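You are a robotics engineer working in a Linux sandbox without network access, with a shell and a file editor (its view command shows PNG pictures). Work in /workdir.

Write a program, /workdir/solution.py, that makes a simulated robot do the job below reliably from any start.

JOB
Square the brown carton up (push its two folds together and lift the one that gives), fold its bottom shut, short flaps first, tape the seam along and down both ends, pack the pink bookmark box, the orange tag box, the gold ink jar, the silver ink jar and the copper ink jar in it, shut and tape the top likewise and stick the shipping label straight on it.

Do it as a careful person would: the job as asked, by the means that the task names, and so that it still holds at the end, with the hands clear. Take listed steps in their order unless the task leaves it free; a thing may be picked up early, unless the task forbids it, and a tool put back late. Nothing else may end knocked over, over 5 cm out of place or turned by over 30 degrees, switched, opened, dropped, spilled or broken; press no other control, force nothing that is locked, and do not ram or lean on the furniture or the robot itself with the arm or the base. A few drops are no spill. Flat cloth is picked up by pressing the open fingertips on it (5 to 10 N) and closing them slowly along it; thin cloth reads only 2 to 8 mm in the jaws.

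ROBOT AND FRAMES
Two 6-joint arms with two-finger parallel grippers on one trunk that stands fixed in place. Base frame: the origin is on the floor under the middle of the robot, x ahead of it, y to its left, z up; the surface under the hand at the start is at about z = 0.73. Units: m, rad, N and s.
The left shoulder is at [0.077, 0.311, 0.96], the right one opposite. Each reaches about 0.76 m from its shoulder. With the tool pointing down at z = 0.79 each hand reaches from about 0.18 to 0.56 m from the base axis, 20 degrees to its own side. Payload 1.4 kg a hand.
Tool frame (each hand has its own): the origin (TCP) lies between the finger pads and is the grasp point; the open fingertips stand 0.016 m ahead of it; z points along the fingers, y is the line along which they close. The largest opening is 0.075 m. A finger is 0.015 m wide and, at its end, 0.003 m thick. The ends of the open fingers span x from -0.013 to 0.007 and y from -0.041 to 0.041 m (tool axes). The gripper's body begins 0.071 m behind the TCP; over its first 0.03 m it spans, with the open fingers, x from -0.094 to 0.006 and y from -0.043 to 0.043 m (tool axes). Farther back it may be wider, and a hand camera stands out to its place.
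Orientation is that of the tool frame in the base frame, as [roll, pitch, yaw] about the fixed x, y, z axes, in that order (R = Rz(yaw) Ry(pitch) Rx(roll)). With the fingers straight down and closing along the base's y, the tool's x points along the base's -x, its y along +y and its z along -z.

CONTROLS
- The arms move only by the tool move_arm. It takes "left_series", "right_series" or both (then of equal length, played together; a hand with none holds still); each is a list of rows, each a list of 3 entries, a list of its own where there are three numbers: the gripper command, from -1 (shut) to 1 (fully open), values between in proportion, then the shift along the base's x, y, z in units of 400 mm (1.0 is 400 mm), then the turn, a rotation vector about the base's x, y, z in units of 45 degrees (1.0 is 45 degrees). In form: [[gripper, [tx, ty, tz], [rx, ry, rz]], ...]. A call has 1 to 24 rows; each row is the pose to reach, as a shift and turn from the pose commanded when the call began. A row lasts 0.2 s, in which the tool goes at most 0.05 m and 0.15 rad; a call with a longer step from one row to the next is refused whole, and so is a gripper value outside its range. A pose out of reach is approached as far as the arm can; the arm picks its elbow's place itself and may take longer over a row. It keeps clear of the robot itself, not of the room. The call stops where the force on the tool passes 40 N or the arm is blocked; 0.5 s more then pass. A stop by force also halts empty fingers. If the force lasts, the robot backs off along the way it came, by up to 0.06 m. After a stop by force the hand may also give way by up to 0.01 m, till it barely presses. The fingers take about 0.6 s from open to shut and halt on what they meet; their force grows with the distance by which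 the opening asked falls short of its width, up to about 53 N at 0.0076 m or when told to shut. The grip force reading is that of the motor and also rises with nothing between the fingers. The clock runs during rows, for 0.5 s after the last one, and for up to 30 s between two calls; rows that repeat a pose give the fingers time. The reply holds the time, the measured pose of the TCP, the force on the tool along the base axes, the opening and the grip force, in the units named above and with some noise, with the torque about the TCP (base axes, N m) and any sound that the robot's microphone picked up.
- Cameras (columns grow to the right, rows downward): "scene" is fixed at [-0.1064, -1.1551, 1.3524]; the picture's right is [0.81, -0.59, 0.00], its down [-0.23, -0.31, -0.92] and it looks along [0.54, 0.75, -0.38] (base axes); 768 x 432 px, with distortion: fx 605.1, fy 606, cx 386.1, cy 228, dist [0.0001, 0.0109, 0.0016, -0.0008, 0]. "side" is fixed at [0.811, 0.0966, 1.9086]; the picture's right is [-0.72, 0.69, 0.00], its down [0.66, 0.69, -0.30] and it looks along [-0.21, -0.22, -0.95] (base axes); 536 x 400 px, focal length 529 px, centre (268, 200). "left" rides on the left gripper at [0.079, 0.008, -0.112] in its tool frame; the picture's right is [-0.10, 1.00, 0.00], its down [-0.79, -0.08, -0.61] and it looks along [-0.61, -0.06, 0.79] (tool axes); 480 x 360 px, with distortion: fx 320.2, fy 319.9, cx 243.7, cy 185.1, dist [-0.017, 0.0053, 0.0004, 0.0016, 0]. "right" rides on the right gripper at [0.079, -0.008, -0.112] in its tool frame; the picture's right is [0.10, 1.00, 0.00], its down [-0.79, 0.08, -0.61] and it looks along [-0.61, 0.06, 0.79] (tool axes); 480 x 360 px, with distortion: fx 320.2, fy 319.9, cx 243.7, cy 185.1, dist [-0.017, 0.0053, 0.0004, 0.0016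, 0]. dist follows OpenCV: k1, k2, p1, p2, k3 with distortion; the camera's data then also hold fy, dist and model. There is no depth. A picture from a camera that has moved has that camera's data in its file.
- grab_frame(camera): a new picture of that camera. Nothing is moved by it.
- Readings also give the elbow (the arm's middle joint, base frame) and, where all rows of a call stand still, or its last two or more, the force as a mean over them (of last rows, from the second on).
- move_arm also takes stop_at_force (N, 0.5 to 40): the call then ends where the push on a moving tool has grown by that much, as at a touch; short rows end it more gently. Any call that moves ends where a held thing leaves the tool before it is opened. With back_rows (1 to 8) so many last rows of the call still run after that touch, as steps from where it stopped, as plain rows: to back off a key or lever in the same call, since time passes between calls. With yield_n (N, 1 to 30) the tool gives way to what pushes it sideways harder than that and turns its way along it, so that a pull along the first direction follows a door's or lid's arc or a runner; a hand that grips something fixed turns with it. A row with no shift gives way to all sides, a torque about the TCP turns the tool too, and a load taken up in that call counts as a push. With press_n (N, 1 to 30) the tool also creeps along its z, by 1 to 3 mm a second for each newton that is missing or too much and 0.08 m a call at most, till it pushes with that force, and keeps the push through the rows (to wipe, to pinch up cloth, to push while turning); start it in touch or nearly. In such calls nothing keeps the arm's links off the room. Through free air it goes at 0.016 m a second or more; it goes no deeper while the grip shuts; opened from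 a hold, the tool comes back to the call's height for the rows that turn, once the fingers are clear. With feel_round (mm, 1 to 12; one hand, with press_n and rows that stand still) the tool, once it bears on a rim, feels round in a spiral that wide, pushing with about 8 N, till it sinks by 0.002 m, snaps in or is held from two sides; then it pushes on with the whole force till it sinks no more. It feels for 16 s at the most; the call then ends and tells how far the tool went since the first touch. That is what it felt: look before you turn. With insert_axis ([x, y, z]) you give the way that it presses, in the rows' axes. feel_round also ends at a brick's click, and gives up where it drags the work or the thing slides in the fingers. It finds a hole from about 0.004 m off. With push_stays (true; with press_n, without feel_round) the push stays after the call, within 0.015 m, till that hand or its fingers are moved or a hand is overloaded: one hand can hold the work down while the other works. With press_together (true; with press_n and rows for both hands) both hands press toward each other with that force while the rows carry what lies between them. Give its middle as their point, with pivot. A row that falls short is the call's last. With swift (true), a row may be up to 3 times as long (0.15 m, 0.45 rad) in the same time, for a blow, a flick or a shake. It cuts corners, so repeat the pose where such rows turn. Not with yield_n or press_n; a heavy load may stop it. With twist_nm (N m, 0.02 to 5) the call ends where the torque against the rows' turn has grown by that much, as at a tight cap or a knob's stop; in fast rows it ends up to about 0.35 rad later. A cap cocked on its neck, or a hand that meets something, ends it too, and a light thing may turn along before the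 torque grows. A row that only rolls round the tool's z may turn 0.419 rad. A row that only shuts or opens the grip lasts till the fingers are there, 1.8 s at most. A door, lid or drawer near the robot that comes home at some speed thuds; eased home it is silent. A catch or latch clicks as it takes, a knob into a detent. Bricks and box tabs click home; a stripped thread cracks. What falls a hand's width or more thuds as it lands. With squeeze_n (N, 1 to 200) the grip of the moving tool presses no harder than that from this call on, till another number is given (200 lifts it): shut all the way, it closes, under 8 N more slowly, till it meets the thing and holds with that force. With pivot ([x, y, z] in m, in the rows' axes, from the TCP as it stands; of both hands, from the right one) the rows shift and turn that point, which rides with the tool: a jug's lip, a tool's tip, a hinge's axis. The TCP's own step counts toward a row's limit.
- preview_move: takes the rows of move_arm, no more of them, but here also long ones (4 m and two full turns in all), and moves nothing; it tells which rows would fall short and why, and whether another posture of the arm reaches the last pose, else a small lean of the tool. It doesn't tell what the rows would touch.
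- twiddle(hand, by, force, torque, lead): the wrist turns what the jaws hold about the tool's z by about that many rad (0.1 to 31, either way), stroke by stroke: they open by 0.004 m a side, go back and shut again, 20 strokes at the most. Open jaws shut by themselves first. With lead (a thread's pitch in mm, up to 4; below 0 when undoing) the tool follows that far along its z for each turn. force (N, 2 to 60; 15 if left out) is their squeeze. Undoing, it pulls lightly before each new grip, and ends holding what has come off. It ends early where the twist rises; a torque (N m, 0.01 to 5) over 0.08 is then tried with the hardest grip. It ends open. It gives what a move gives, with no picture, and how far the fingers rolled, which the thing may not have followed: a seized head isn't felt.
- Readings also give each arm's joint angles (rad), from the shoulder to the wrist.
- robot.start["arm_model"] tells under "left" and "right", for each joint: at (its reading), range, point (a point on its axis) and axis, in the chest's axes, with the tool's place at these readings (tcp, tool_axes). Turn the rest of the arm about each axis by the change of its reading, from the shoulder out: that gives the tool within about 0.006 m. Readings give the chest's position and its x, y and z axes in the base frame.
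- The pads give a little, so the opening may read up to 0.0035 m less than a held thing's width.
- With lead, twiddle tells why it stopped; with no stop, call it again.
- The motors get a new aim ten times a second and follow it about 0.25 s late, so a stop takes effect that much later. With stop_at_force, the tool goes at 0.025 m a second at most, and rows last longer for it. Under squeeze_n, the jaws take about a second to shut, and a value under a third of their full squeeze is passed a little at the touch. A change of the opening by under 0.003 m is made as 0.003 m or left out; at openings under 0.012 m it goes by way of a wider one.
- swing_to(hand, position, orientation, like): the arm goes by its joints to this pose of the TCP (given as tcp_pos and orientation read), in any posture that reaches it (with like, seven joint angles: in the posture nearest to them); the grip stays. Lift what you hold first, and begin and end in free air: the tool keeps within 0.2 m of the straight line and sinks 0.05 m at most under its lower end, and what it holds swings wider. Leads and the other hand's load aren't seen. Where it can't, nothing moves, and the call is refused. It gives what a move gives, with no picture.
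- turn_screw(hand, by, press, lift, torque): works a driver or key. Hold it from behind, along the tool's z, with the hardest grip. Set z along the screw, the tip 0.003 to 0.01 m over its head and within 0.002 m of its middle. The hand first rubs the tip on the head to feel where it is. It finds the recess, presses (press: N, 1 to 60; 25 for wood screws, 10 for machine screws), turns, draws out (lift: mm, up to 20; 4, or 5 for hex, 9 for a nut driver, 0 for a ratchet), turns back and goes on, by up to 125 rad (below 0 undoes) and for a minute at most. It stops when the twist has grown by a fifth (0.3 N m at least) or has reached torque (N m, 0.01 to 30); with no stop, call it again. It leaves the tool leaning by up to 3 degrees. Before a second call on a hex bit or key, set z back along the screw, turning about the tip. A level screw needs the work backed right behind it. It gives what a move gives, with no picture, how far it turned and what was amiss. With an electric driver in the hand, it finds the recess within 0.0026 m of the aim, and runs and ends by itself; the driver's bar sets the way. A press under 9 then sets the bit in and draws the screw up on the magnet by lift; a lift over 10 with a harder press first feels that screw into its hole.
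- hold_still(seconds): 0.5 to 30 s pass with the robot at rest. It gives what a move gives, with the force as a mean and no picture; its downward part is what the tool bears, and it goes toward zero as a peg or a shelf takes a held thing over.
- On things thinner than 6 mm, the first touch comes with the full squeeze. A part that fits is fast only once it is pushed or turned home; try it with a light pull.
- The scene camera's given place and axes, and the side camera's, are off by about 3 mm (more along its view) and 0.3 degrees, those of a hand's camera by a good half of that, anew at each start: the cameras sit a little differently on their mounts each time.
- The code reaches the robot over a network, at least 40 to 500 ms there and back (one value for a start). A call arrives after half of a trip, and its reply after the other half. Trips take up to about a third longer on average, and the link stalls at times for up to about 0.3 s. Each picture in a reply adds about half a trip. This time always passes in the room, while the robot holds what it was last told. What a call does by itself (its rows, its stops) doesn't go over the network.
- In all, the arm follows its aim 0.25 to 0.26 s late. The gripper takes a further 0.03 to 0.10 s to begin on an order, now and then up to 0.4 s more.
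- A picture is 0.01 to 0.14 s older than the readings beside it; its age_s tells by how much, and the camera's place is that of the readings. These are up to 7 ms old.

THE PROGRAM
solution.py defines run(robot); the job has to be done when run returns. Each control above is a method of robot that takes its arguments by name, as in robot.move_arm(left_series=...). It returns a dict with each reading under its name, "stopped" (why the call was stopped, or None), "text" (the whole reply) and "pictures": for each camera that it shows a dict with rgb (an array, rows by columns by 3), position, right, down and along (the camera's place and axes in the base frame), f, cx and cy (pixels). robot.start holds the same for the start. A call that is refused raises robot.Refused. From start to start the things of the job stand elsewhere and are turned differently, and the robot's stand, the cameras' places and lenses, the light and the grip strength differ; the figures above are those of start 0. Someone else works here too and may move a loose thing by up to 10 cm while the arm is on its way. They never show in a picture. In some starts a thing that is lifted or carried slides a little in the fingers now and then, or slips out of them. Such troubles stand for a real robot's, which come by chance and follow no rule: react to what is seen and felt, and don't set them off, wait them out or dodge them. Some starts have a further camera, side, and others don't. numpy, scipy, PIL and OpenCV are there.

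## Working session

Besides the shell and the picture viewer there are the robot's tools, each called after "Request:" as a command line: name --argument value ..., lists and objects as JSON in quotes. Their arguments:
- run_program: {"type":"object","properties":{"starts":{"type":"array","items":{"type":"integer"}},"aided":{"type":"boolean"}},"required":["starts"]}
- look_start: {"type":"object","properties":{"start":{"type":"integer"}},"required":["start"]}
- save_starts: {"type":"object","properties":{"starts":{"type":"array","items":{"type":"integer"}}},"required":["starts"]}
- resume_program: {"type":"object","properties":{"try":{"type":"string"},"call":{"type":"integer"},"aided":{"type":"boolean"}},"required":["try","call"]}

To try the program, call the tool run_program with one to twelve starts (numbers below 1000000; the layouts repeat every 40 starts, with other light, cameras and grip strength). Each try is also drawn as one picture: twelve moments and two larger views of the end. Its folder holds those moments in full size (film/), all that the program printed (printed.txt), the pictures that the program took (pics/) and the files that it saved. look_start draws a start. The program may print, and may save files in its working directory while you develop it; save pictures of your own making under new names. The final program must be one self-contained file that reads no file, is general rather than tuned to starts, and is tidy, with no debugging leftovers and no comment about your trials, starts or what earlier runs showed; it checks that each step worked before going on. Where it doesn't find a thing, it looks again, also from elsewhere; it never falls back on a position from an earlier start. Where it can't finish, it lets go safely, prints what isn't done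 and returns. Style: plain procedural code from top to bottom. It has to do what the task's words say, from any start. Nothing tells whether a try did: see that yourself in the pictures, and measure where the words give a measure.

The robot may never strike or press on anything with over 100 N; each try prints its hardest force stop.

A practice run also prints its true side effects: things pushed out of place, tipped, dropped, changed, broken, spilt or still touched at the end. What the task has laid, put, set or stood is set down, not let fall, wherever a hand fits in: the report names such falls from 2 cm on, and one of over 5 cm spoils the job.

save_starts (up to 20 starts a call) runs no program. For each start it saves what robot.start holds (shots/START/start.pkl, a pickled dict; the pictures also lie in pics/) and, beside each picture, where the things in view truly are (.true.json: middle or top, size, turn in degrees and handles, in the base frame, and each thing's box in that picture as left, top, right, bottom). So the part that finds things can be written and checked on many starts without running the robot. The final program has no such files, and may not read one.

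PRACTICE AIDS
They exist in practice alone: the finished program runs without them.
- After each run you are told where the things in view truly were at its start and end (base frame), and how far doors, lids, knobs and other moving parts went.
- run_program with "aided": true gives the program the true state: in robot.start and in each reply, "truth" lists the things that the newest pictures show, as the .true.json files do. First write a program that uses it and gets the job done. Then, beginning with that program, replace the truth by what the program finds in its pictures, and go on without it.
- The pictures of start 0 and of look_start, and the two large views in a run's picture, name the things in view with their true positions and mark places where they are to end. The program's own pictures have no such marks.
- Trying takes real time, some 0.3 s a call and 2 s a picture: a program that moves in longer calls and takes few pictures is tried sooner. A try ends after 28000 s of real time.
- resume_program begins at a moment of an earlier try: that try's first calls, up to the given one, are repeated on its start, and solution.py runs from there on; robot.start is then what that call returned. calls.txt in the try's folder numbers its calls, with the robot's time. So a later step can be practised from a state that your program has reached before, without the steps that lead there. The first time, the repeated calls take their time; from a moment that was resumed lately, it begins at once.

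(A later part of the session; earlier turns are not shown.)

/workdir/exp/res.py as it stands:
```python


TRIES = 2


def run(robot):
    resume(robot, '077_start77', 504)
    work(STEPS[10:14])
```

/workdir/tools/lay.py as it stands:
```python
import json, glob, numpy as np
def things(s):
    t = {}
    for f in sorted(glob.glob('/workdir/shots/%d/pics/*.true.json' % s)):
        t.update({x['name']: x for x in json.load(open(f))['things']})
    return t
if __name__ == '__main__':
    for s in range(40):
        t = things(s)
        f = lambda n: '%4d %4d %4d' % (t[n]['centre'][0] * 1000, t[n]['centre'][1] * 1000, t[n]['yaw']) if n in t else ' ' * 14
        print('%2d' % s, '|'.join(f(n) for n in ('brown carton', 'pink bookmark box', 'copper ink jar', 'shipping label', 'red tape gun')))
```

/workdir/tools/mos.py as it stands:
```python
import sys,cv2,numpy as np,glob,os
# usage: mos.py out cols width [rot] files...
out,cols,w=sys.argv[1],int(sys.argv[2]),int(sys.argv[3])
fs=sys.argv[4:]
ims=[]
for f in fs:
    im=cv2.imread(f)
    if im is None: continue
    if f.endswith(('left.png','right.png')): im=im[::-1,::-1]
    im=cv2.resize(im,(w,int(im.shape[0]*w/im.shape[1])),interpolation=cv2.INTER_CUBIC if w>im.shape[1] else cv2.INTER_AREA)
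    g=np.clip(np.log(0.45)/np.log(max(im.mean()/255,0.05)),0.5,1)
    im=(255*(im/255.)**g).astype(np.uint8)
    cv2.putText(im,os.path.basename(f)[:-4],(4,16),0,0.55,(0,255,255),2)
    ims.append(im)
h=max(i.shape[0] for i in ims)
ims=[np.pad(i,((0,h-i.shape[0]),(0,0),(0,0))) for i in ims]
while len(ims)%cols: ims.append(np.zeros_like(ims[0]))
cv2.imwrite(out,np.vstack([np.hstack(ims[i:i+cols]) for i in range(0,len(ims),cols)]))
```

```bash
cd /workdir && cat src/see.py src/things.py
```

```text
# ---------------------------------------------------------------- pictures

# A colour's direction from the table's hue (red over green, green over blue), its tolerance, and the strengths between which it sets in.
HUES = {'tan': (52, 38, 0.25, 0.65), 'card': (60, 50, 0.1, 0.45), 'pink': (-38, 18, 0.05, 0.18), 'orange': (50, 16, 0.17, 0.35),
        'gold': (73, 8, 0.15, 0.4), 'copper': (42, 11, 0.17, 0.4), 'green': (165, 28, 0.08, 0.2), 'red': (-5, 22, 0.1, 0.3), 'tape': (60, 14, 0.2, 0.4)}
CUBE = np.array([[x, y, z] for x in (-1, 1) for y in (-1, 1) for z in (-1, 1)], float)
DRUM = np.array([heading(a) + z * EZ for a in range(0, 360, 15) for z in (-1, 1)])


def ramp(v, low, high):
    return np.clip((v - low) / (high - low), 0, 1)


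def nudged(at, by):
    return at[0] + by[:3], from_rotvec(by[3:6]) @ at[1]


def picture(name, shot=None):
    """A camera's view: where it stood, its lens, brightness and hues without the lens's distortion, and what the arms hide."""
    shot = shot or grab(name)
    K = np.array([[shot['f'], 0, shot['cx'] - 0.5], [0, shot.get('fy', shot['f']), shot['cy'] - 0.5], [0, 0, 1]])
    rgba = cv2.undistort(np.dstack([shot['rgb'], np.ones(shot['rgb'].shape[:2])]).astype(np.float32), K, np.array(shot.get('dist', np.zeros(5)), float))
    sharp, soft = [cv2.GaussianBlur(rgba[..., :3], (0, 0), blur) + 10 for blur in (0.6, 1.0)]
    view = dict(name=name, K=K, look=np.dstack([sharp.mean(2), 3 * (soft[..., 0] - soft[..., 1]), 2 * (soft[..., 1] - soft[..., 2])]),
                hues=np.log(soft[..., :2] / soft[..., 1:]), free=(rgba[..., 3] > 0.99).astype(np.uint8), arms=np.zeros((0, 4)), likeness={})
    view['pose'] = vec(*shot['position']), Rotation.from_matrix(np.array([shot[k] for k in ('right', 'down', 'along')]).T).as_matrix()
    if name in HANDS:
        p, R = read_pose(name)
        view.update(q=read_joints(name), mount=(R.T @ (view['pose'][0] - p), R.T @ view['pose'][1]))
        view['pose'] = within(pose(name), view['mount'])
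        fingers = hand_shape(name, width(name))[:64, :3]
        for side in (0, 1):
            ends = np.vstack([fingers[side::2], fingers[side::2] * vec(1, 0, 1) + (side - 0.5) * width(name) * EY])
            cv2.fillConvexPoly(view['free'], cv2.convexHull(pixels(dict(view, pose=view['mount']), ends)[0].astype(np.int32)), 0)
        view['free'][int(K[1, 2] + 0.32 * K[1, 1]):] = 0
    else:
        view['pose'] = nudged(view['pose'], S['nudge'].get(name, np.zeros(6)))
    view['free'] = cv2.erode(view['free'], np.ones((11, 11), np.uint8), borderValue=0)
    for hand in HANDS:
        middles, radii, _ = arm_balls(hand, read_joints(hand), hand_shape(hand, width(hand)))
        upper = middles[-1] + np.linspace(0.25, 1, 4)[:, None] * (shoulder(hand) - middles[-1])
        balls = np.vstack([np.c_[middles, np.maximum(radii, 0.012) + 0.004], np.c_[upper, np.full(4, 0.05)]])
        view['arms'] = np.vstack([view['arms'], balls[-14 - len(S['held'][hand]):-14] if hand == name else balls])
    return view


def pixels(view, points):
    """Where points lie in a picture, and their depth."""
    h = (points - view['pose'][0]) @ (view['pose'][1] @ view['K'].T)
    return h[..., :2] / np.maximum(h[..., 2:], 0.001), h[..., 2]


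def sample(image, uv):
    return cv2.remap(image, uv.reshape(-1, uv.shape[-2], 2).astype(np.float32), None, cv2.INTER_LINEAR).reshape(uv.shape[:-1] + image.shape[2:])


def likeness(view, colour):
    """How much each pixel has a colour, from 0 to 1; of warm and white only differences count."""
    if colour not in view['likeness']:
        *cast, tan = np.median(S['cast'].get(view['name'], [(-0.04, 0.07, 0.22)]), 0)
        (a, b), light = np.moveaxis(view['hues'] - cast, 2, 0), view['look'][..., 0]
        if colour == 'warm':
            like = np.minimum(a + b, 0.5) / 0.12
        elif colour == 'white':
            like = np.log(light) / 0.4 - np.maximum(np.hypot(a, b) - 0.15, 0) / 0.1
        elif colour == 'silver':
            like = ramp(0.5 * a + b, 0.08, -0.08) * ramp(np.abs(a - 0.4 * b), 0.16, 0.09)
        else:
            direction, tolerance, weak, strong = HUES[colour]
            strength = (a + b) / tan if colour in ('tan', 'card') else np.hypot(a, b)
            like = ramp(strength, weak, strong) * ramp(np.abs(wrap(np.degrees(np.arctan2(b, a)) - direction)), 1.8 * tolerance, tolerance) * ramp(light, 18, 30)
        view['likeness'][colour] = like.astype(np.float32)
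    return view['likeness'][colour]


def crossings(origin, points, boxes):
    """For rays from an origin through points, the share of the way at which each enters each box, or infinity."""
    middle, axes, half = [np.array(part) for part in zip(*boxes)]
    start, way = np.einsum('bi,bij->bj', origin - middle, axes), np.einsum('ni,bij->nbj', points - origin, axes) + 1e-12
    near, far = ((-np.sign(way) * half - start) / way).max(-1), ((np.sign(way) * half - start) / way).min(-1)
    return np.where((near < far) & (near > 0), near, np.inf)


def in_sight(view, points, boxes):
    origin, (uv, depth) = view['pose'][0], pixels(view, points)
    rays, balls = points - origin, view['arms'][:, :3] - origin
    length = np.linalg.norm(rays, axis=1)
    along = np.clip(rays @ balls.T / length[:, None], 0, length[:, None])
    hidden = ((balls ** 2).sum(1) - 2 * along * (rays @ balls.T) / length[:, None] + along ** 2 < view['arms'][:, 3] ** 2).any(1)
    if len(boxes):
        hidden |= crossings(origin, points, boxes).min(1) < 1
    return (depth > 0.03) & (sample(view['free'], uv[None])[0] > 0) & ~hidden


def balance(view, parts):
    """Notes the hue that the table has round the flat carton in this camera, and how much warmer the carton is."""
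    line = contour(view, parts, [], 0.005)
    if len(line['points']) > 30:
        table, card = [np.median(sample(view['hues'], pixels(view, line['points'][None] + side * line['out'])[0])[0], 0) for side in (0.025, -0.015)]
        S['cast'].setdefault(view['name'], []).append(np.r_[table, np.clip((card - table).sum(), 0.12, 0.3)])


# ---------------------------------------------------------------- fitting shapes to pictures

def vertices(parts):
    """A part is a box, its colour, and CUBE or DRUM for its form."""
    return [middle + (form * half) @ axes.T for (middle, axes, half), _, form in parts]


def contour(view, parts, others, spacing):
    """Points on the outlines of parts, each between two vertices, with the direction out of the outline.
    Where others is a list of boxes, only the points that the view shows."""
    origin, rows, first, every = view['pose'][0], [np.zeros((0, 4))], 0, vertices(parts)
    for i, ends in enumerate(every):
        uv, depth = pixels(view, ends)
        if depth.min() > 0.02:
            a = cv2.convexHull(uv.astype(np.float32), returnPoints=False)[:, 0]
            b = np.roll(a, -1)
            lengths = np.linalg.norm(ends[b] - ends[a], axis=1)
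            gone = np.arange(spacing / 2, lengths.sum(), spacing)
            j = np.searchsorted(lengths.cumsum(), gone)
            rows.append(np.c_[first + a[j], first + b[j], 1 - (lengths.cumsum()[j] - gone) / lengths[j], np.full(len(j), i)])
        first += len(ends)
    rows, every = np.vstack(rows), np.vstack(every)
    (a, b, part), share = rows[:, [0, 1, 3]].T.astype(int), rows[:, 2:3]
    points = every[a] + (every[b] - every[a]) * share
    out = np.cross(every[b] - every[a], points - origin)
    out /= np.linalg.norm(out, axis=1, keepdims=True) + 1e-12
    line = dict(a=a, b=b, share=share, points=points, out=out, colour=np.array([p[1] for p in parts])[part])
    if not len(points):
        return dict(line, backed=np.zeros(0, bool))
    hits = crossings(origin, points + 0.003 * out, [p[0] for p in parts])
    hits[np.arange(len(part)), part] = np.inf
    hits[(np.array([p[1] for p in parts]) != line['colour'][:, None]) & (hits > 0.98)] = np.inf
    behind = (hits.min(1) - 1) * np.linalg.norm(points - origin, axis=1)
    keep = (behind > 0.012) & (others is None or in_sight(view, points, others))
    return {key: value[keep] for key, value in dict(line, backed=np.isfinite(behind)).items()}


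def colours(view, line, uv):
    """How much pixels have the colour of the outline's point that they belong to; the points run along the first axis."""
    found = np.zeros(uv.shape[:-1], np.float32)
    for colour in set(line['colour']):
        found[line['colour'] == colour] = sample(likeness(view, colour), uv[line['colour'] == colour])
    return found


def edges(view, line, reach):
    """The likeliest edge within a reach of each point of an outline: how far out it lies, how sure it is, and a pixel's size there."""
    pixel = pixels(view, line['points'])[1] / view['K'][0, 0]
    count = int(max(reach / np.median(pixel), 1.5) * 2)
    offsets = np.arange(-count - 6, count + 7) / 2
    uv = pixels(view, line['points'][:, None] + (pixel[:, None] * offsets)[..., None] * line['out'][:, None])[0]
    look, own, free = sample(view['look'], uv), np.clip(colours(view, line, uv), 0, 1), sample(view['free'], uv)
    drop, lit = look[:, 4:-8] - look[:, 8:-4], np.isin(line['colour'], ('card', 'white'))[:, None]
    change = np.where(lit, np.maximum(drop @ vec(1, 0.4, 0.6), 0), np.linalg.norm(drop, axis=-1))
    inner, outer = np.maximum(own[:, :-12], own[:, 2:-10]), np.minimum(own[:, 12:], own[:, 10:-2])
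    sure = change / (change + 0.1 * np.maximum(look[:, :-12, 0], look[:, 12:, 0]) + 3) * (0.15 + 0.85 * inner) * (1 - np.where(line['backed'][:, None], 0.4, 0.75 * outer * ~lit)) * free[:, 6:-6]
    sure[:, 1:-1] *= (change[:, 1:-1] >= change[:, 2:]) & (change[:, 1:-1] >= change[:, :-2])
    j = 1 + (sure * np.exp(-0.5 * (offsets[6:-6] * 2 / count) ** 2))[:, 1:-1].argmax(1)
    i = np.arange(len(j))
    before, peak, after = change[i, j - 1], change[i, j], change[i, j + 1]
    fine = np.clip((after - before) / (4 * peak - 2 * before - 2 * after + 1e-9), -0.5, 0.5)
    return (offsets[j + 6] + fine / 2) * pixel, sure[i, j], pixel


def cover(view, parts, move, margin):
    """How well an outline parts its colour from the rest, for each of many ways in which move shifts its points."""
    line = contour(view, parts, None, 1.5 * margin)
    line = {key: value[~line['backed']] for key, value in line.items()}
    if not len(line['points']):
        return 0
    inner, outer = [pixels(view, move(line['points'] + side * margin * line['out']).swapaxes(0, 1))[0] for side in (-1, 1)]
    return ((np.clip(colours(view, line, inner) - colours(view, line, outer), -0.5, 1) - 0.2) * sample(view['free'], inner) * sample(view['free'], outer)).sum(0)


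def search(make, views, others, middle, extent, step, yaws, count=1):
    """Of the free places within an extent of a middle and these turns, those few at which make(x, y, yaw) covers its colours best."""
    shifts = np.array([[x, y, 0] for x in np.arange(-extent[0], extent[0], step) for y in np.arange(-extent[1], extent[1], step)])
    scores, peaks = np.zeros((len(yaws), len(shifts))), []
    for view in views:
        for i, yaw in enumerate(yaws):
            scores[i] += cover(view, make(vec(*middle[:2], yaw)), lambda points: points + shifts[:, None], step)
    if len(others):
        scores[:, gaps(make(vec(*middle[:2], 0))[0][0][0] + shifts, others) < 0.01] = -np.inf
    for _ in range(count):
        i, j = np.unravel_index(scores.argmax(), scores.shape)
        peaks.append(vec(*(middle[:2] + shifts[j, :2]), yaws[i]))
        scores[np.ix_(np.abs(wrap(np.asarray(yaws) - yaws[i])) < 25, np.linalg.norm(shifts - shifts[j], axis=1) < 3 * step)] = -np.inf
    return peaks


def refine(make, x, spread, views, others, slops, reaches, spacing=0.007):
    """Fits the numbers x of the shape make(x) to the edges in views, each of which may be off by its slop in place and turn.
    Gives x, the share of the outline that was found, and for all numbers (x, then six a view) their changes and what is known of them."""
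    n, prior = len(x), np.concatenate([spread] + [np.repeat(slop, 3) for slop in slops])
    change = np.zeros(len(prior))
    for reach in reaches:
        parts = make(x + change[:n])
        slopes = np.stack([np.vstack(vertices(make(x + change[:n] + 0.01 * d))) - np.vstack(vertices(parts)) for d in np.diag(spread)] or [np.vstack(vertices(parts))], -1)[..., :n] / 0.01
        rows, found = [np.zeros((0, len(prior) + 3))], []
        for i, view in enumerate(views):
            view = dict(view, pose=nudged(view['pose'], change[n + 6 * i:n + 6 * i + 6]))
            line = contour(view, parts, others, spacing)
            if len(line['points']) > 3:
                miss, sure, pixel = edges(view, line, reach)
                J = np.zeros((len(miss), len(prior)))
                J[:, :n] = np.einsum('ni,nij->nj', line['out'], slopes[line['a']] + (slopes[line['b']] - slopes[line['a']]) * line['share'][..., None])
                J[:, n + 6 * i:n + 6 * i + 6] = -np.c_[line['out'], np.cross(line['points'] - view['pose'][0], line['out'])] * np.repeat(slops[i], 3)
                rows.append(np.c_[J, miss, sure ** 2, np.hypot(pixel, 0.0007)])
                found += list(((sure > 0.25) & (np.abs(miss) < 2 * pixel + 0.001))[~line['backed']])
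        rows, step = np.vstack(rows), np.zeros(len(prior))
        J, (miss, sure, size) = rows[:, :-3], rows[:, -3:].T
        for tolerance in (1, 0.5, 0.3, 0.25):
            weight = sure / size ** 2 / (1 + ((miss - J @ step) / np.maximum(tolerance * reach, size)) ** 2) ** 2
            information = J.T * weight @ J + np.eye(len(prior))
            step = np.linalg.solve(information, J.T @ (weight * miss) - change / prior)
        change += step * prior
    return x + change[:n], np.sum(found) / (len(found) + 8), change, information / np.outer(prior, prior)


# ---------------------------------------------------------------- how the things look

TITLES = {'flat': 'flat carton', 'tray': 'tray', 'gun': 'tape gun', 'label': 'shipping label', 'pink': 'pink bookmark box', 'orange': 'orange tag box',
          'gold': 'gold ink jar', 'silver': 'silver ink jar', 'copper': 'copper ink jar'}
# For each thing the step and the turns with which it is sought, and the share of its outline that must be found.
SEARCH = {'flat': (0.012, np.arange(0, 180, 8), 0.55), 'tray': (0.012, np.arange(0, 180, 8), 0.3), 'gun': (0.01, np.arange(0, 360, 8), 0.4),
          'label': (0.01, np.arange(-60, 61, 10), 0.45), 'pink': (0.008, np.arange(0, 180, 8), 0.45), 'orange': (0.008, np.arange(0, 180, 10), 0.45),
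          'gold': (0.005, [0], 0.35), 'silver': (0.005, [0], 0.3), 'copper': (0.005, [0], 0.35)}


def part(at, middle, half, colour, form=CUBE):
    return box(at[0] + at[1] @ middle, at[1], half), colour, form


def placed(x, z):
    return vec(x[0], x[1], z), rot(EZ, x[2])


def flat_carton(x):
    u = heading(x[2])
    return carton(vec(x[0], x[1], TABLE + 0.0061), np.stack([u, EZ, cross(u, EZ)], 1), 2, np.zeros(8))


def carton_parts(c):
    return [(plate, 'tan', CUBE) for plate in plates(c)]


def flat_parts(x, colour='card'):
    """The upper face of the flat carton."""
    every, thin = plates(flat_carton(x)), 0.0015
    return [(box(every[k][0] + thin * EZ - trim * every[k][1][:, 1], every[k][1], every[k][2] - vec(0, trim, thin)), colour, CUBE)
            for k, trim in ((1, 0), (2, 0), (5, 0.0004), (6, 0.0009), (9, 0.0004), (10, 0.0009))]


def thing_parts(name, x, rise=0.0):
    """The parts by which a loose thing is known, at a place and turn x."""
    at = placed(x, TABLE + rise)
    if name == 'flat':
        return flat_parts(x)
    if name == 'gun':
        return [part(at, vec(-0.0023, 0.006, 0.03), (0.0536, 0.0536, 0.024), 'tape', DRUM), part(at, vec(-0.0023, 0.006, 0.054), (0.0355, 0.0355, 0.001), 'red', DRUM),
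                part(at, vec(-0.1257, -0.0225, 0.0295), (0.0635, 0.01, 0.015), 'red')]
    if name == 'label':
        return [part(at, vec(0, 0, 0.0745), (0.051, 0.0387, 0.0002), 'white'), part(at, vec(0.036, 0, 0.037), (0.0535, 0.0586, 0.0366), 'silver')]
    if name == 'tray':
        return [part(at, vec(0, 0, 0.005), (0.125, 0.1, 0.005), 'green')]
    if name in JARS:
        return [part(at, vec(0, 0, 0.036), (0.0187, 0.0187, 0.008), name, DRUM)]
    return [part(at, vec(0, 0, 0.003 + SIZES[name][2] / 2), SIZES[name] / 2, name)]


def known(*but):
    """The boxes of the things that may hide others."""
    return [b for name, boxes in S['things'].items() if name not in but + ('tray', 'beyond') for b in boxes]


def slops(views):
    return [(0.0015, 0.005) if view['name'] in HANDS else (0.002, 0.003) for view in views]


def doubt(information, yaw, lever):
    """How far a fitted thing may be off, from what is known of its place and, at this index, its turn."""
    spread = np.sqrt(np.diag(np.linalg.inv(information)))
    return max(spread[0], spread[1], lever * np.radians(spread[yaw]))


def fit_thing(name, x, views, rise=0.0):
    """Fits a thing near x in the two views that show that place best. Gives its place and turn, and how sure that is: from 1 on it can be grasped by it."""
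    points = corners([p[0] for p in thing_parts(name, x, rise)])

    def worth(view):
        sight = points.mean(0) - view['pose'][0]
        return in_sight(view, (points + points.mean(0)) / 2, []).mean() * view['K'][0, 0] * sight[2] ** 2 / np.linalg.norm(sight) ** 3

    views = sorted(views, key=worth)[::-1][:2]
    views = [view for view in views if worth(view) >= 0.5 * worth(views[0])]
    step, _, need = SEARCH[name]
    x, found, _, information = refine(lambda x: thing_parts(name, x, rise), x, vec(0.02, 0.02, 0.01 if name in JARS else 10), views, known(name), slops(views),
                                      (1.2 * step, 0.006, 0.004, 0.003), 0.004 if name in JARS else 0.007)
    off = doubt(information, 2, 0.18 if name == 'gun' else 0.1)
    log('  fit', name, x, 'found %.2f doubt %.1f' % (found, 1000 * off), [(v['name'], int(worth(v))) for v in views], error(name, x))
    return x, found / need if off < 0.004 and views[0]['name'] in HANDS and worth(views[0]) > 250 else min(found / need, 0.99) * min(1, 0.004 / off)


def locate(name, views, middle, extent):
    step, yaws, _ = SEARCH[name]
    peaks = search(lambda x: thing_parts(name, x)[:1 if name == 'label' else None], views, [] if name == 'tray' else known(name), middle, extent, step, yaws, 3)
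    fits = [fit_thing(name, x, views) for x in peaks]
    return max(zip(fits, (1.25, 1.05, 1)), key=lambda f: f[0][1] * f[1])[0]


def note(name, x, rise=0.0):
    """Keeps a thing's place and turn, and the room that it takes."""
    S['at'][name] = x
    if name == 'gun':
        p, G = lying_gun(x)
        S['things'][name] = [box(p, G, [0.05, 0.05, 0.027]), box(p + G @ vec(0.085, -0.04, 0), G, [0.032, 0.024, 0.027]),
                             box(p + G @ vec(-0.125, -0.025, 0), G, [0.065, 0.011, 0.015])]
    elif name == 'label':
        S['things'][name] = [part(placed(x, TABLE), vec(0.033, 0, 0.0375), (0.059, 0.06, 0.0375), None)[0]]
    elif name == 'tray':
        S['things'][name] = [thing_parts(name, x)[0][0]]
    else:
        foot = TABLE + rise + (0.004 if gaps(vec(x[0], x[1], TABLE), S['things']['tray']) <= 0 else 0)
        S['things'][name] = [box(*placed(x, foot + SIZES[name][2] / 2), SIZES[name] / 2)]


def look_down(target, lean=0.0, hand=None):
    """A view from above a place, by the camera of the nearer hand."""
    hand = hand or ('left' if target[1] > -0.08 else 'right')
    if np.linalg.norm((tip(OTHER[hand]) - target)[:2]) < 0.25:
        park(OTHER[hand])
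    S['grip'][hand] = -1
    aim_camera(hand, vec(target[0], target[1], TABLE + 0.02), lean * EY - EZ, 0.34)
    return picture(hand)


def seek(name, views):
    """Finds a loose thing on the table. Till the views show it well, more are taken: from above its likeliest place, and all over the table."""
    S['things'].pop(name, None)
    spots = sorted([vec(x, y, 0) for x in (0.38, 0.58) for y in (-0.55, -0.2, 0.15)], key=lambda p: np.linalg.norm((p - S['at'].get(name, 0 * p))[:2]))
    for k in range(9):
        x, sureness = locate(name, views, vec(0.5, -0.18), (0.32, 0.62))
        if sureness >= 1:
            return note(name, x)
        views.append(look_down(spots[k // 2] if k % 2 else corners([p[0] for p in thing_parts(name, x)]).mean(0), 0.25 * (0, 1, -1)[k // 2 % 3]))
    raise Trouble('the %s is not to be found' % TITLES[name])


def recheck(name, hand):
    """Looks at a thing again from the hand that hovers over it. Gives the rigid motion by which it is off, or None if that is more than a little."""
    old, views = S['at'][name], [picture(hand)]
    x, sureness = fit_thing(name, old, views)
    if sureness < 1.2:
        x, sureness = max((x, sureness), locate(name, views, old, (0.12, 0.12)), key=lambda f: f[1])
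    if sureness >= 1:
        note(name, x)
    else:
        seek(name, views + [picture(camera) for camera in S['fixed']])
    x = S['at'][name]
    turn = rot(EZ, 0 if name in JARS else wrap(x[2] - old[2], 180 if name in SIZES else 360))
    if sureness >= 1 and np.linalg.norm((x - old)[:2]) < 0.012 and turn[0, 0] > 0.99:
        return vec(x[0], x[1], 0) - turn @ vec(old[0], old[1], 0), turn


def level(c):
    """The carton resting on the table, with the axis that is most nearly upright quite so."""
    up = c['axes'][:, np.abs(c['axes'][2]).argmax()]
    return on_table(moved(c, from_rotvec(cross(up, EZ) * np.sign(up[2]))))


def altered(c, x):
    """The carton shifted, turned, sheared and with its flaps bent by the numbers x."""
    return dict(moved(c, from_rotvec(np.radians(x[3:6])), by=x[:3]), opened=c['opened'] + x[6], flaps=c['flaps'] + x[7:])


def flap_angle(c, k, views):
    """The angle at which the views show the edges of flap k best."""
    angles, others = np.arange(-20, 125, 4), known('carton')
    scores = -((angles - c['flaps'][k]) / 30) ** 2
    for i, angle in enumerate(angles):
        for view in views:
            line = contour(view, carton_parts(bent(c, [k], angle)), others, 0.007)
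            if len(line['points']) > 3:
                miss, sure, pixel = edges(view, line, 0.003)
                scores[i] += (np.minimum(sure, 0.5) * np.exp(-0.5 * (miss / (pixel + 0.001)) ** 2) - 0.2).sum()
    return angles[scores.argmax()]


def fit_carton(c, views, wide=False):
    """The carton as the views show it near where it is thought to be, and the share of its outline that they show there."""
    c = level(c)
    if wide:
        x = search(lambda x: carton_parts(moved(c, rot(EZ, x[2]))), views, [], c['middle'], (0.13, 0.13), 0.012, np.arange(-42, 43, 7))[0]
        c = moved(c, rot(EZ, x[2]), by=vec(*(x[:2] - c['middle'][:2]), 0))
    spread = np.r_[0.015, 0.015, 0.001, 0.3, 0.3, 5, 0.3 if c['flaps'].max() > 80 else 4, np.where(c['flaps'] > 80, 0.01, 3)]
    x, found, _, information = refine(lambda x: carton_parts(altered(c, x)), np.zeros(15), spread, views, known('carton'), slops(views), (0.018, 0.012, 0.007, 0.004, 0.003))
    return level(altered(c, x)), found * min(1, 0.005 / doubt(information, 5, 0.09))


def carton_in_sight(hand):
    """The share of the carton's corners that a free hand's camera has before it."""
    place, axes = within(pose(hand), camera_mount(hand))
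    x, y, z = ((corners(plates(S['carton'])) - place) @ axes).T
    return 0 if S['push'][hand].any() or len(S['held'][hand]) else np.mean((z > 0.06) & (np.abs(x) < 0.7 * z) & (y > -0.52 * z) & (y < 0.3 * z))


def see_carton(loose=(), free=None):
    """Looks where the carton is, and at what angles its loose flaps stand. Gives how far it is from where it was thought to be.
    Where the views leave a doubt it looks again with every camera, and then from elsewhere with a free hand."""
    before, hand = S['carton'], max(HANDS, key=carton_in_sight)
    names = ['scene'] + [hand] * int(carton_in_sight(hand) > 0.25)
    views = [picture(name) for name in names]
    for effort in range(4 if free else 2):
        c, found = fit_carton(before, views)
        if found < 0.72:
            c, found = max([(c, found + 0.03)] + [fit_carton(guess, views, True) for guess in [before] + S['maybe']], key=lambda fit: fit[1])
        for k in loose:
            c = bent(c, [k], flap_angle(c, k, views))
        if len(loose):
            c, found = fit_carton(c, views)
        c = judge(c, found, effort, views)
        if found > 0.6 - 0.04 * effort:
            note_carton(c)
            S['maybe'] = []
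            return np.linalg.norm(folds(c) - folds(before), axis=1).max()
        if effort == 0:
            views += [picture(name) for name in S['fixed'] if name not in names]
        elif free:
            aim_camera(free, c['middle'], unit(c['middle'] - shoulder(free)) * (effort - 1) - EZ, 0.42)
            views.append(picture(free))
    raise Trouble('the carton is not as it should be')
```

```bash
cd /workdir && cat m.sh r.sh lg.sh mv.sh last.sh; ./mv.sh 076 'MARK shut' 12 75; ls runs/078_start77 runs/078_start77/film; cat runs/078_start77/printed.txt | tail -30
```

```text
#!/bin/bash
cd /workdir; ./mk.sh src/base.py src/dbg.py src/carton.py exp/common.py $(for f in see things survey square turn flaps gun pack label main; do [ -f src/$f.py ] && echo src/$f.py; done) exp/$1.py
#!/bin/bash
# r.sh run n first last : builds a program that resumes there with these steps
cd /workdir; cat > exp/res.py <<E


TRIES = ${5:-2}


def run(robot):
    resume(robot, '$1', $2)
    work(STEPS[$3:$4])
E
./m.sh res
#!/bin/bash
# lg.sh run [from regex] [grep -E pattern] [n]
cd /workdir; d=$(ls -d runs/$1* | tail -1); sed -n "/${2:-.}/,\$p" $d/log.txt | grep -E "${3:-^[^ ]|^  [^# ]|!|stopped|blocked}" | grep -vE '^travel [a-z]+ 0|^aim|^sight|^MARK' | sed -E 's/\. /  /g; s/\.\]/]/g; s/ +/ /g; s/\[ /[/g' | cut -c1-${W:-190} | head -${4:-60}
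#!/bin/bash
# mv.sh run from-regex skip n
cd /workdir; d=$(ls -d runs/$1* | tail -1); sed -n "/$2/,\$p" $d/log.txt | sed -E 's/\. /  /g; s/\.\]/]/g; s/ +/ /g; s/\[ /[/g' | cut -c1-${W:-150} | tail -n +${3:-1} | head -${4:-40}
#!/bin/bash
# last.sh [cols] [width] [grep pattern]
cd /workdir; d=$(ls -d runs/* | tail -1); echo $d
python3 tools/mos.py v/a.png ${1:-4} ${2:-480} $(ls $d/pics/*png | grep -v /000_ | grep -E "${3:-.}")
 #265 r [484 -365 935] e [-89 -51 20] F [1 -1 -3] w21.8/59 
 #266 r [574 -311 916] e [2 4 1] F [0 0 -3] w21.8/60 
 #267 r [564 -306 859] e [2 -2 4] F [-0 0 -2] w21.8/59 
 #268 r [565 -305 860] e [3 -1 5] F [1 -0 -3] w21.8/59 
 #269 r [549 -287 850] e [3 1 -5] F [5 -3 -2] w21.8/59 
 #270 r [544 -284 848] e [2 -2 -7] F [8 -6 -3] w21.8/60 
 off 0 level 0 sunk -3 miss [3 1 -7] F [10 2 -3]
 #271 r [541 -284 864] e [0 -2 -9] F [4 -4 -8] w21.8/59 
 ! heard: rip
 off 18 level 0 sunk -1 miss [1 -1 -9] F [6 0 -8]
 #272 r [542 -284 879] e [1 -2 -10] F [1 -2 -8] w21.8/59 
 off 34 level 0 sunk -2 miss [2 -1 -10] F [2 -1 -8]
 #273 r [547 -284 892] e [6 -2 -4] F [7 -6 -2] w21.8/58 
 off 41 level 0 sunk -6 miss [6 3 -4] F [9 1 -2]
 #274 r [546 -285 893] e [5 -3 -8] F [2 -1 -7] w21.8/59 
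 off 46 level 0 sunk -5 miss [5 2 -8] F [2 0 -7]
 #275 r [543 -285 903] e [2 -3 -2] F [-2 0 -6] w21.8/59 
 off 50 level 0 sunk -3 miss [3 -0 -2] F [-1 -2 -6]
 #276 r [539 -281 908] e [-3 2 -2] F [-3 1 -6] w21.8/59 
 off 54 level 0 sunk 3 miss [-3 -1 -2] F [-3 -2 -6]
 #277 r [518 -266 913] e [-23 16 -1] F [-5 1 -5] w21.8/59 
 off 59 level 0 sunk 28 miss [-28 -6 -1] F [-4 -3 -5]
 #278 r [517 -262 911] e [-16 11 -1] F [4 -2 4] w21.8/59 
 ! heard: rip
 off 0 level 0 sunk 1 miss [-19 -4 -1] F [4 1 4]
 #279 r [517 -262 911] e [-14 8 -2] F [2 -2 8] w21.8/59 
 off 4 level 0 sunk 2 miss [-16 -4 -2] F [3 0 8]
 #280 r [511 -255 912] e [-1 -4 -1] F [2 -2 6] w21.8/59 
 off 30 level 0 sunk 1 miss [2 -4 -1] F [3 0 6]
 #281 r [482 -226 912] e [-3 -3 -1] F [3 -1 6] w21.8/59 
 ! heard: rip
 off 70 level 0 sunk 1 miss [0 -4 -1] F [3 2 6]
 #282 r [453 -196 912] e [-2 -4 -1] F [2 -1 6] w21.8/59 
 ! heard: rip
 off 113 level 0 sunk 1 miss [1 -4 -1] F [2 1 6]
 #283 l [382 -121 936] e [-5 -2 -4] F [-0 1 -0] w30.4/0 
bear left cost 0.8
travel left 0.003 [0.026 0.03 ]
 #284 l [435 -91 950] e [-2 -1 2] F [-5 2 0] w0.0/0 
 #285 l [439 -89 950] e [1 1 2] F [-6 3 -2] w0.0/0 
 #286 l [439 -90 918] e [2 0 1] F [1 0 2] w0.0/0 
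 #287 l [438 -88 904] e [0 2 -8] F [3 -1 12] w0.0/0 
MARK steady 288
 #289 r [431 -170 913] e [-3 0 -0] F [2 0 7] w21.8/59 
 ! heard: rip
 off 30 level 0 sunk 0 miss [-2 -2 -0] F [1 1 7]
 #290 r [412 -148 914] e [-2 0 1] F [1 -1 6] w21.8/60 
 ! heard: rip
 off 60 level 0 sunk -1 miss [-1 -1 1] F [1 0 6]
 #291 r [398 -131 916] e [2 -1 3] F [1 -0 5] w21.8/60 
 ! heard: rip
 off 85 level 0 sunk -3 miss [2 1 3] F [1 0 5]
 #292 r [392 -127 917] e [2 -4 4] F [0 1 2] w21.8/59 
 off 94 level 0 sunk -4 miss [4 -1 4] F [-0 1 2]
 #293 r [389 -126 917] e [3 -5 3] F [0 -3 -1] w21.8/59 
 off 98 level -1 sunk -3 miss [6 -2 3] F [2 -2 -1]
 #294 r [386 -122 917] e [2 -5 3] F [-0 -3 -1] w21.8/59 
 off 103 level -1 sunk -3 miss [5 -2 3] F [2 -2 -1]
 #295 r [369 -113 895] e [-11 1 -19] F [-0 -2 -4] w21.8/59 
 off 108 level -1 sunk 19 miss [-8 -8 -19] F [1 -2 -4]
 #296 r [376 -123 903] e [1 -15 0] F [-2 3 -3] w21.8/59 
 ! heard: rip
 off 0 level 0 sunk 12 miss [12 -9 0] F [-4 0 -3]
 #297 r [380 -120 897] e [-0 -6 -2] F [-4 3 -2] w21.8/58 
 off 3 level 8 sunk 4 miss [4 -4 -2] F [-5 -1 -2]
 #298 r [382 -118 889] e [1 -4 2] F [-4 4 -1] w21.8/59 
 off 15 level 9 sunk 3 miss [3 -2 2] F [-6 0 -1]
 #299 r [382 -119 872] e [1 -4 2] F [-4 4 -2] w21.8/60 
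 ! heard: rip
 off 32 level 9 sunk 3 miss [3 -2 2] F [-5 0 -2]
 #300 r [382 -119 856] e [1 -4 2] F [-4 4 -2] w21.8/59 
 ! heard: rip
 off 48 level 10 sunk 3 miss [3 -2 2] F [-6 -0 -2]
 #301 r [380 -115 854] e [1 -3 -1] F [-0 -3 -4] w21.8/59 
 #302 r [349 -80 869] e [2 -1 -0] F [0 -3 -4] w21.8/59 
runs/078_start77:
calls.txt
film
film.png
log.txt
pics
printed.txt
rec.pkl
solution.py

runs/078_start77/film:
00_599s.png
01_665s.png
02_740s.png
03_823s.png
04_917s.png
05_990s.png
06_1068s.png
07_1117s.png
08_1168s.png
09_1278s.png
10_1308s.png
11_1416s.png
The carton is packed, taped and labelled.
```

```bash
cd /workdir && cat tools/env.py | head -60; python3 - <<'E'
import pickle
f=open('runs/078_start77/rec.pkl','rb')
last=None
names={}
while True:
    try: r=pickle.load(f)
    except EOFError: break
    if r[0]=='snap' and r[5]:
        t=r[5]; t=t['things'] if isinstance(t,dict) else t
        for x in t: names[x['name']]=(r[1],x)
for k,(n,x) in names.items():
    if 'flap' not in k and 'wall' not in k: print(n,k,{a:b for a,b in x.items() if a not in('name','box')})
E
ls runs/078_start77/pics
```

```text
exec(open('/workdir/tools/t.py').read())
for f in ('carton', 'see', 'things', 'survey', 'turn', 'flaps', 'gun', 'pack', 'label'):
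    try: exec(open('/workdir/src/%s.py' % f).read())
    except FileNotFoundError: pass
exec(open('/workdir/exp/common.py').read())
log = print
S['fault']={h:np.zeros(11) for h in HANDS}; S['grip']={h:-1 for h in HANDS}; S['held']={h:np.zeros((0,4)) for h in HANDS}; S['things']={}
def scene(dx, dy):
    S['things'] = {}; things37()
    for k in S['things']: S['things'][k] = [(m + vec(dx, dy if k != 'board' else dy, 0), a, h) for m, a, h in S['things'][k]]
def truth():
    t = S['last'].get('truth') or []
    t = t['things'] if isinstance(t, dict) else t
    return {x['name']: x for x in t}
from lay import things
import time
def start(s):
    st=pickle.load(open('/workdir/shots/%d/start.pkl'%s,'rb'))
    class R: pass
    R.start=st; S.clear(); begin(R); return st
def draw(view, parts, others=(), reach=0.004, rgb=None, scale=1):
    L=view['look']; g=L[...,0]+(L[...,2]/2-L[...,1]/3)/3; im=np.dstack([g-L[...,2]/2,g,g+L[...,1]/3])-10
    im=(255*(np.clip(im,0,255)/255)**.8).astype(np.uint8); im[view['free']==0]//=2
    im=cv2.resize(im,None,fx=scale,fy=scale,interpolation=cv2.INTER_CUBIC)
    if len(parts):
        line=contour(view,parts,others,0.007)
        if len(line['points'])>3:
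            miss,sure,pixel=edges(view,line,reach)
            for uv,s,m,p,b in zip(pixels(view,line['points'])[0],sure,miss,pixel,line['backed']):
                cv2.circle(im,tuple(((uv+.5)*scale*16-8).astype(int).tolist()),20,((0,255,0) if not b else (255,255,0)) if s>.25 and abs(m)<2*p+.001 else ((0,0,255) if not b else (255,0,255)),-1,16,4)
    return im
def mosaic(ims,cols=3,w=480,f='/workdir/v/a.png'):
    ims=[cv2.resize(i,(w,int(i.shape[0]*w/i.shape[1])),interpolation=cv2.INTER_AREA) for i in ims]; h=max(i.shape[0] for i in ims)
    ims=[np.pad(i,((0,h-i.shape[0]),(0,0),(0,0))) for i in ims]; ims+=[ims[0]*0]*(-len(ims)%cols)
    cv2.imwrite(f,np.vstack([np.hstack(ims[i:i+cols]) for i in range(0,len(ims),cols)]))
def quiet(*a): pass
def own(t):
    global log
    S.pop('own',None); keep=S.get('last'); S['last']={'truth':list(t.values())}; l=log; log=quiet; c=truth_carton(t); log=l; S['last']=keep; return c
733 brown carton {'centre': [0.52, -0.15, 0.782], 'size': [0.22, 0.101, 0.004], 'yaw': -47.0, 'tilt': 90, 'foot_top_z': [0.732, 0.833]}
733 pink bookmark box {'centre': [0.505, -0.193, 0.749], 'size': [0.16, 0.056, 0.024], 'yaw': 133.0, 'tilt': 0, 'foot_top_z': [0.737, 0.761]}
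733 orange tag box {'centre': [0.466, -0.25, 0.753], 'size': [0.11, 0.055, 0.032], 'yaw': -47.0, 'tilt': 0, 'foot_top_z': [0.737, 0.769]}
733 gold ink jar {'centre': [0.539, -0.245, 0.781], 'size': [0.039, 0.039, 0.04], 'yaw': -159.0, 'tilt': 0, 'foot_top_z': [0.761, 0.801]}
733 silver ink jar {'centre': [0.511, -0.212, 0.781], 'size': [0.039, 0.039, 0.04], 'yaw': -130.0, 'tilt': 0, 'foot_top_z': [0.761, 0.801]}
733 copper ink jar {'centre': [0.493, -0.264, 0.789], 'size': [0.039, 0.039, 0.04], 'yaw': -160.0, 'tilt': 0, 'foot_top_z': [0.769, 0.809]}
733 shipping label {'centre': [0.481, -0.186, 0.835], 'size': [0.076, 0.1, 0.0], 'yaw': -138.0, 'tilt': 0, 'foot_top_z': [0.835, 0.836]}
733 red tape gun {'centre': [0.529, -0.552, 0.759], 'size': [0.307, 0.125, 0.058], 'yaw': 9.0, 'tilt': 0, 'foot_top_z': [0.73, 0.788], 'handles': [[0.439, -0.584, 0.759]]}
733 order tray {'centre': [0.466, 0.105, 0.735], 'size': [0.2, 0.25, 0.01], 'yaw': -90.0, 'tilt': 0, 'foot_top_z': [0.73, 0.74]}
722 orange t-shirt {'centre': [0.701, 0.353, 0.766], 'corners': [[0.601, 0.282, 0.737], [0.65, 0.252, 0.738], [0.818, 0.4, 0.742], [0.745, 0.452, 0.736]], 'top_z': 0.845, 'own_corners': [[0.705, 0.274, 0.735], [0.697, 0.346, 0.735], [0.799, 0.402, 0.735], [0.624, 0.298, 0.735]], 'lies_open': 0.21, 'neck': [0.724, 0.437, 0.739]}
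685 label feeder {'centre': [0.71, 0.04, 0.767], 'size': [0.12, 0.118, 0.075], 'yaw': -90.0, 'tilt': 0, 'foot_top_z': [0.73, 0.805]}
722 shirt basket {'centre': [0.71, 0.35, 0.772], 'size': [0.3, 0.23, 0.085], 'yaw': 0.0, 'tilt': 0, 'foot_top_z': [0.73, 0.815]}
563_scene.json
563_scene.png
584_scene.json
584_scene.png
596_scene.json
596_scene.png
597_right.json
597_right.png
610_scene.json
610_scene.png
631_scene.json
631_scene.png
632_right.json
632_right.png
639_scene.json
639_scene.png
661_scene.json
661_scene.png
671_scene.json
671_scene.png
672_right.json
672_right.png
676_right.json
676_right.png
730_scene.json
730_scene.png
732_scene.json
732_scene.png
735_left.json
735_left.png
743_left.json
743_left.png
744_scene.json
744_scene.png
773_scene.json
773_scene.png
774_right.json
774_right.png
776_right.json
776_right.png
781_right.json
781_right.png
792_right.json
792_right.png
```

```bash
cd /workdir && python3 - <<'E'
import cv2,numpy as np
d='runs/078_start77/'
ims=[cv2.imread(d+'pics/'+n+'.png') for n in ('744_scene','773_scene','774_right','776_right','781_right','735_left')]
print([i.shape for i in ims])
E
python3 tools/mos.py v/a.png 3 640 runs/078_start77/pics/{744_scene,773_scene,774_right,776_right,743_left,735_left}.png
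```

```text
[(432, 768, 3), (432, 768, 3), (360, 480, 3), (360, 480, 3), (360, 480, 3), (360, 480, 3)]
```

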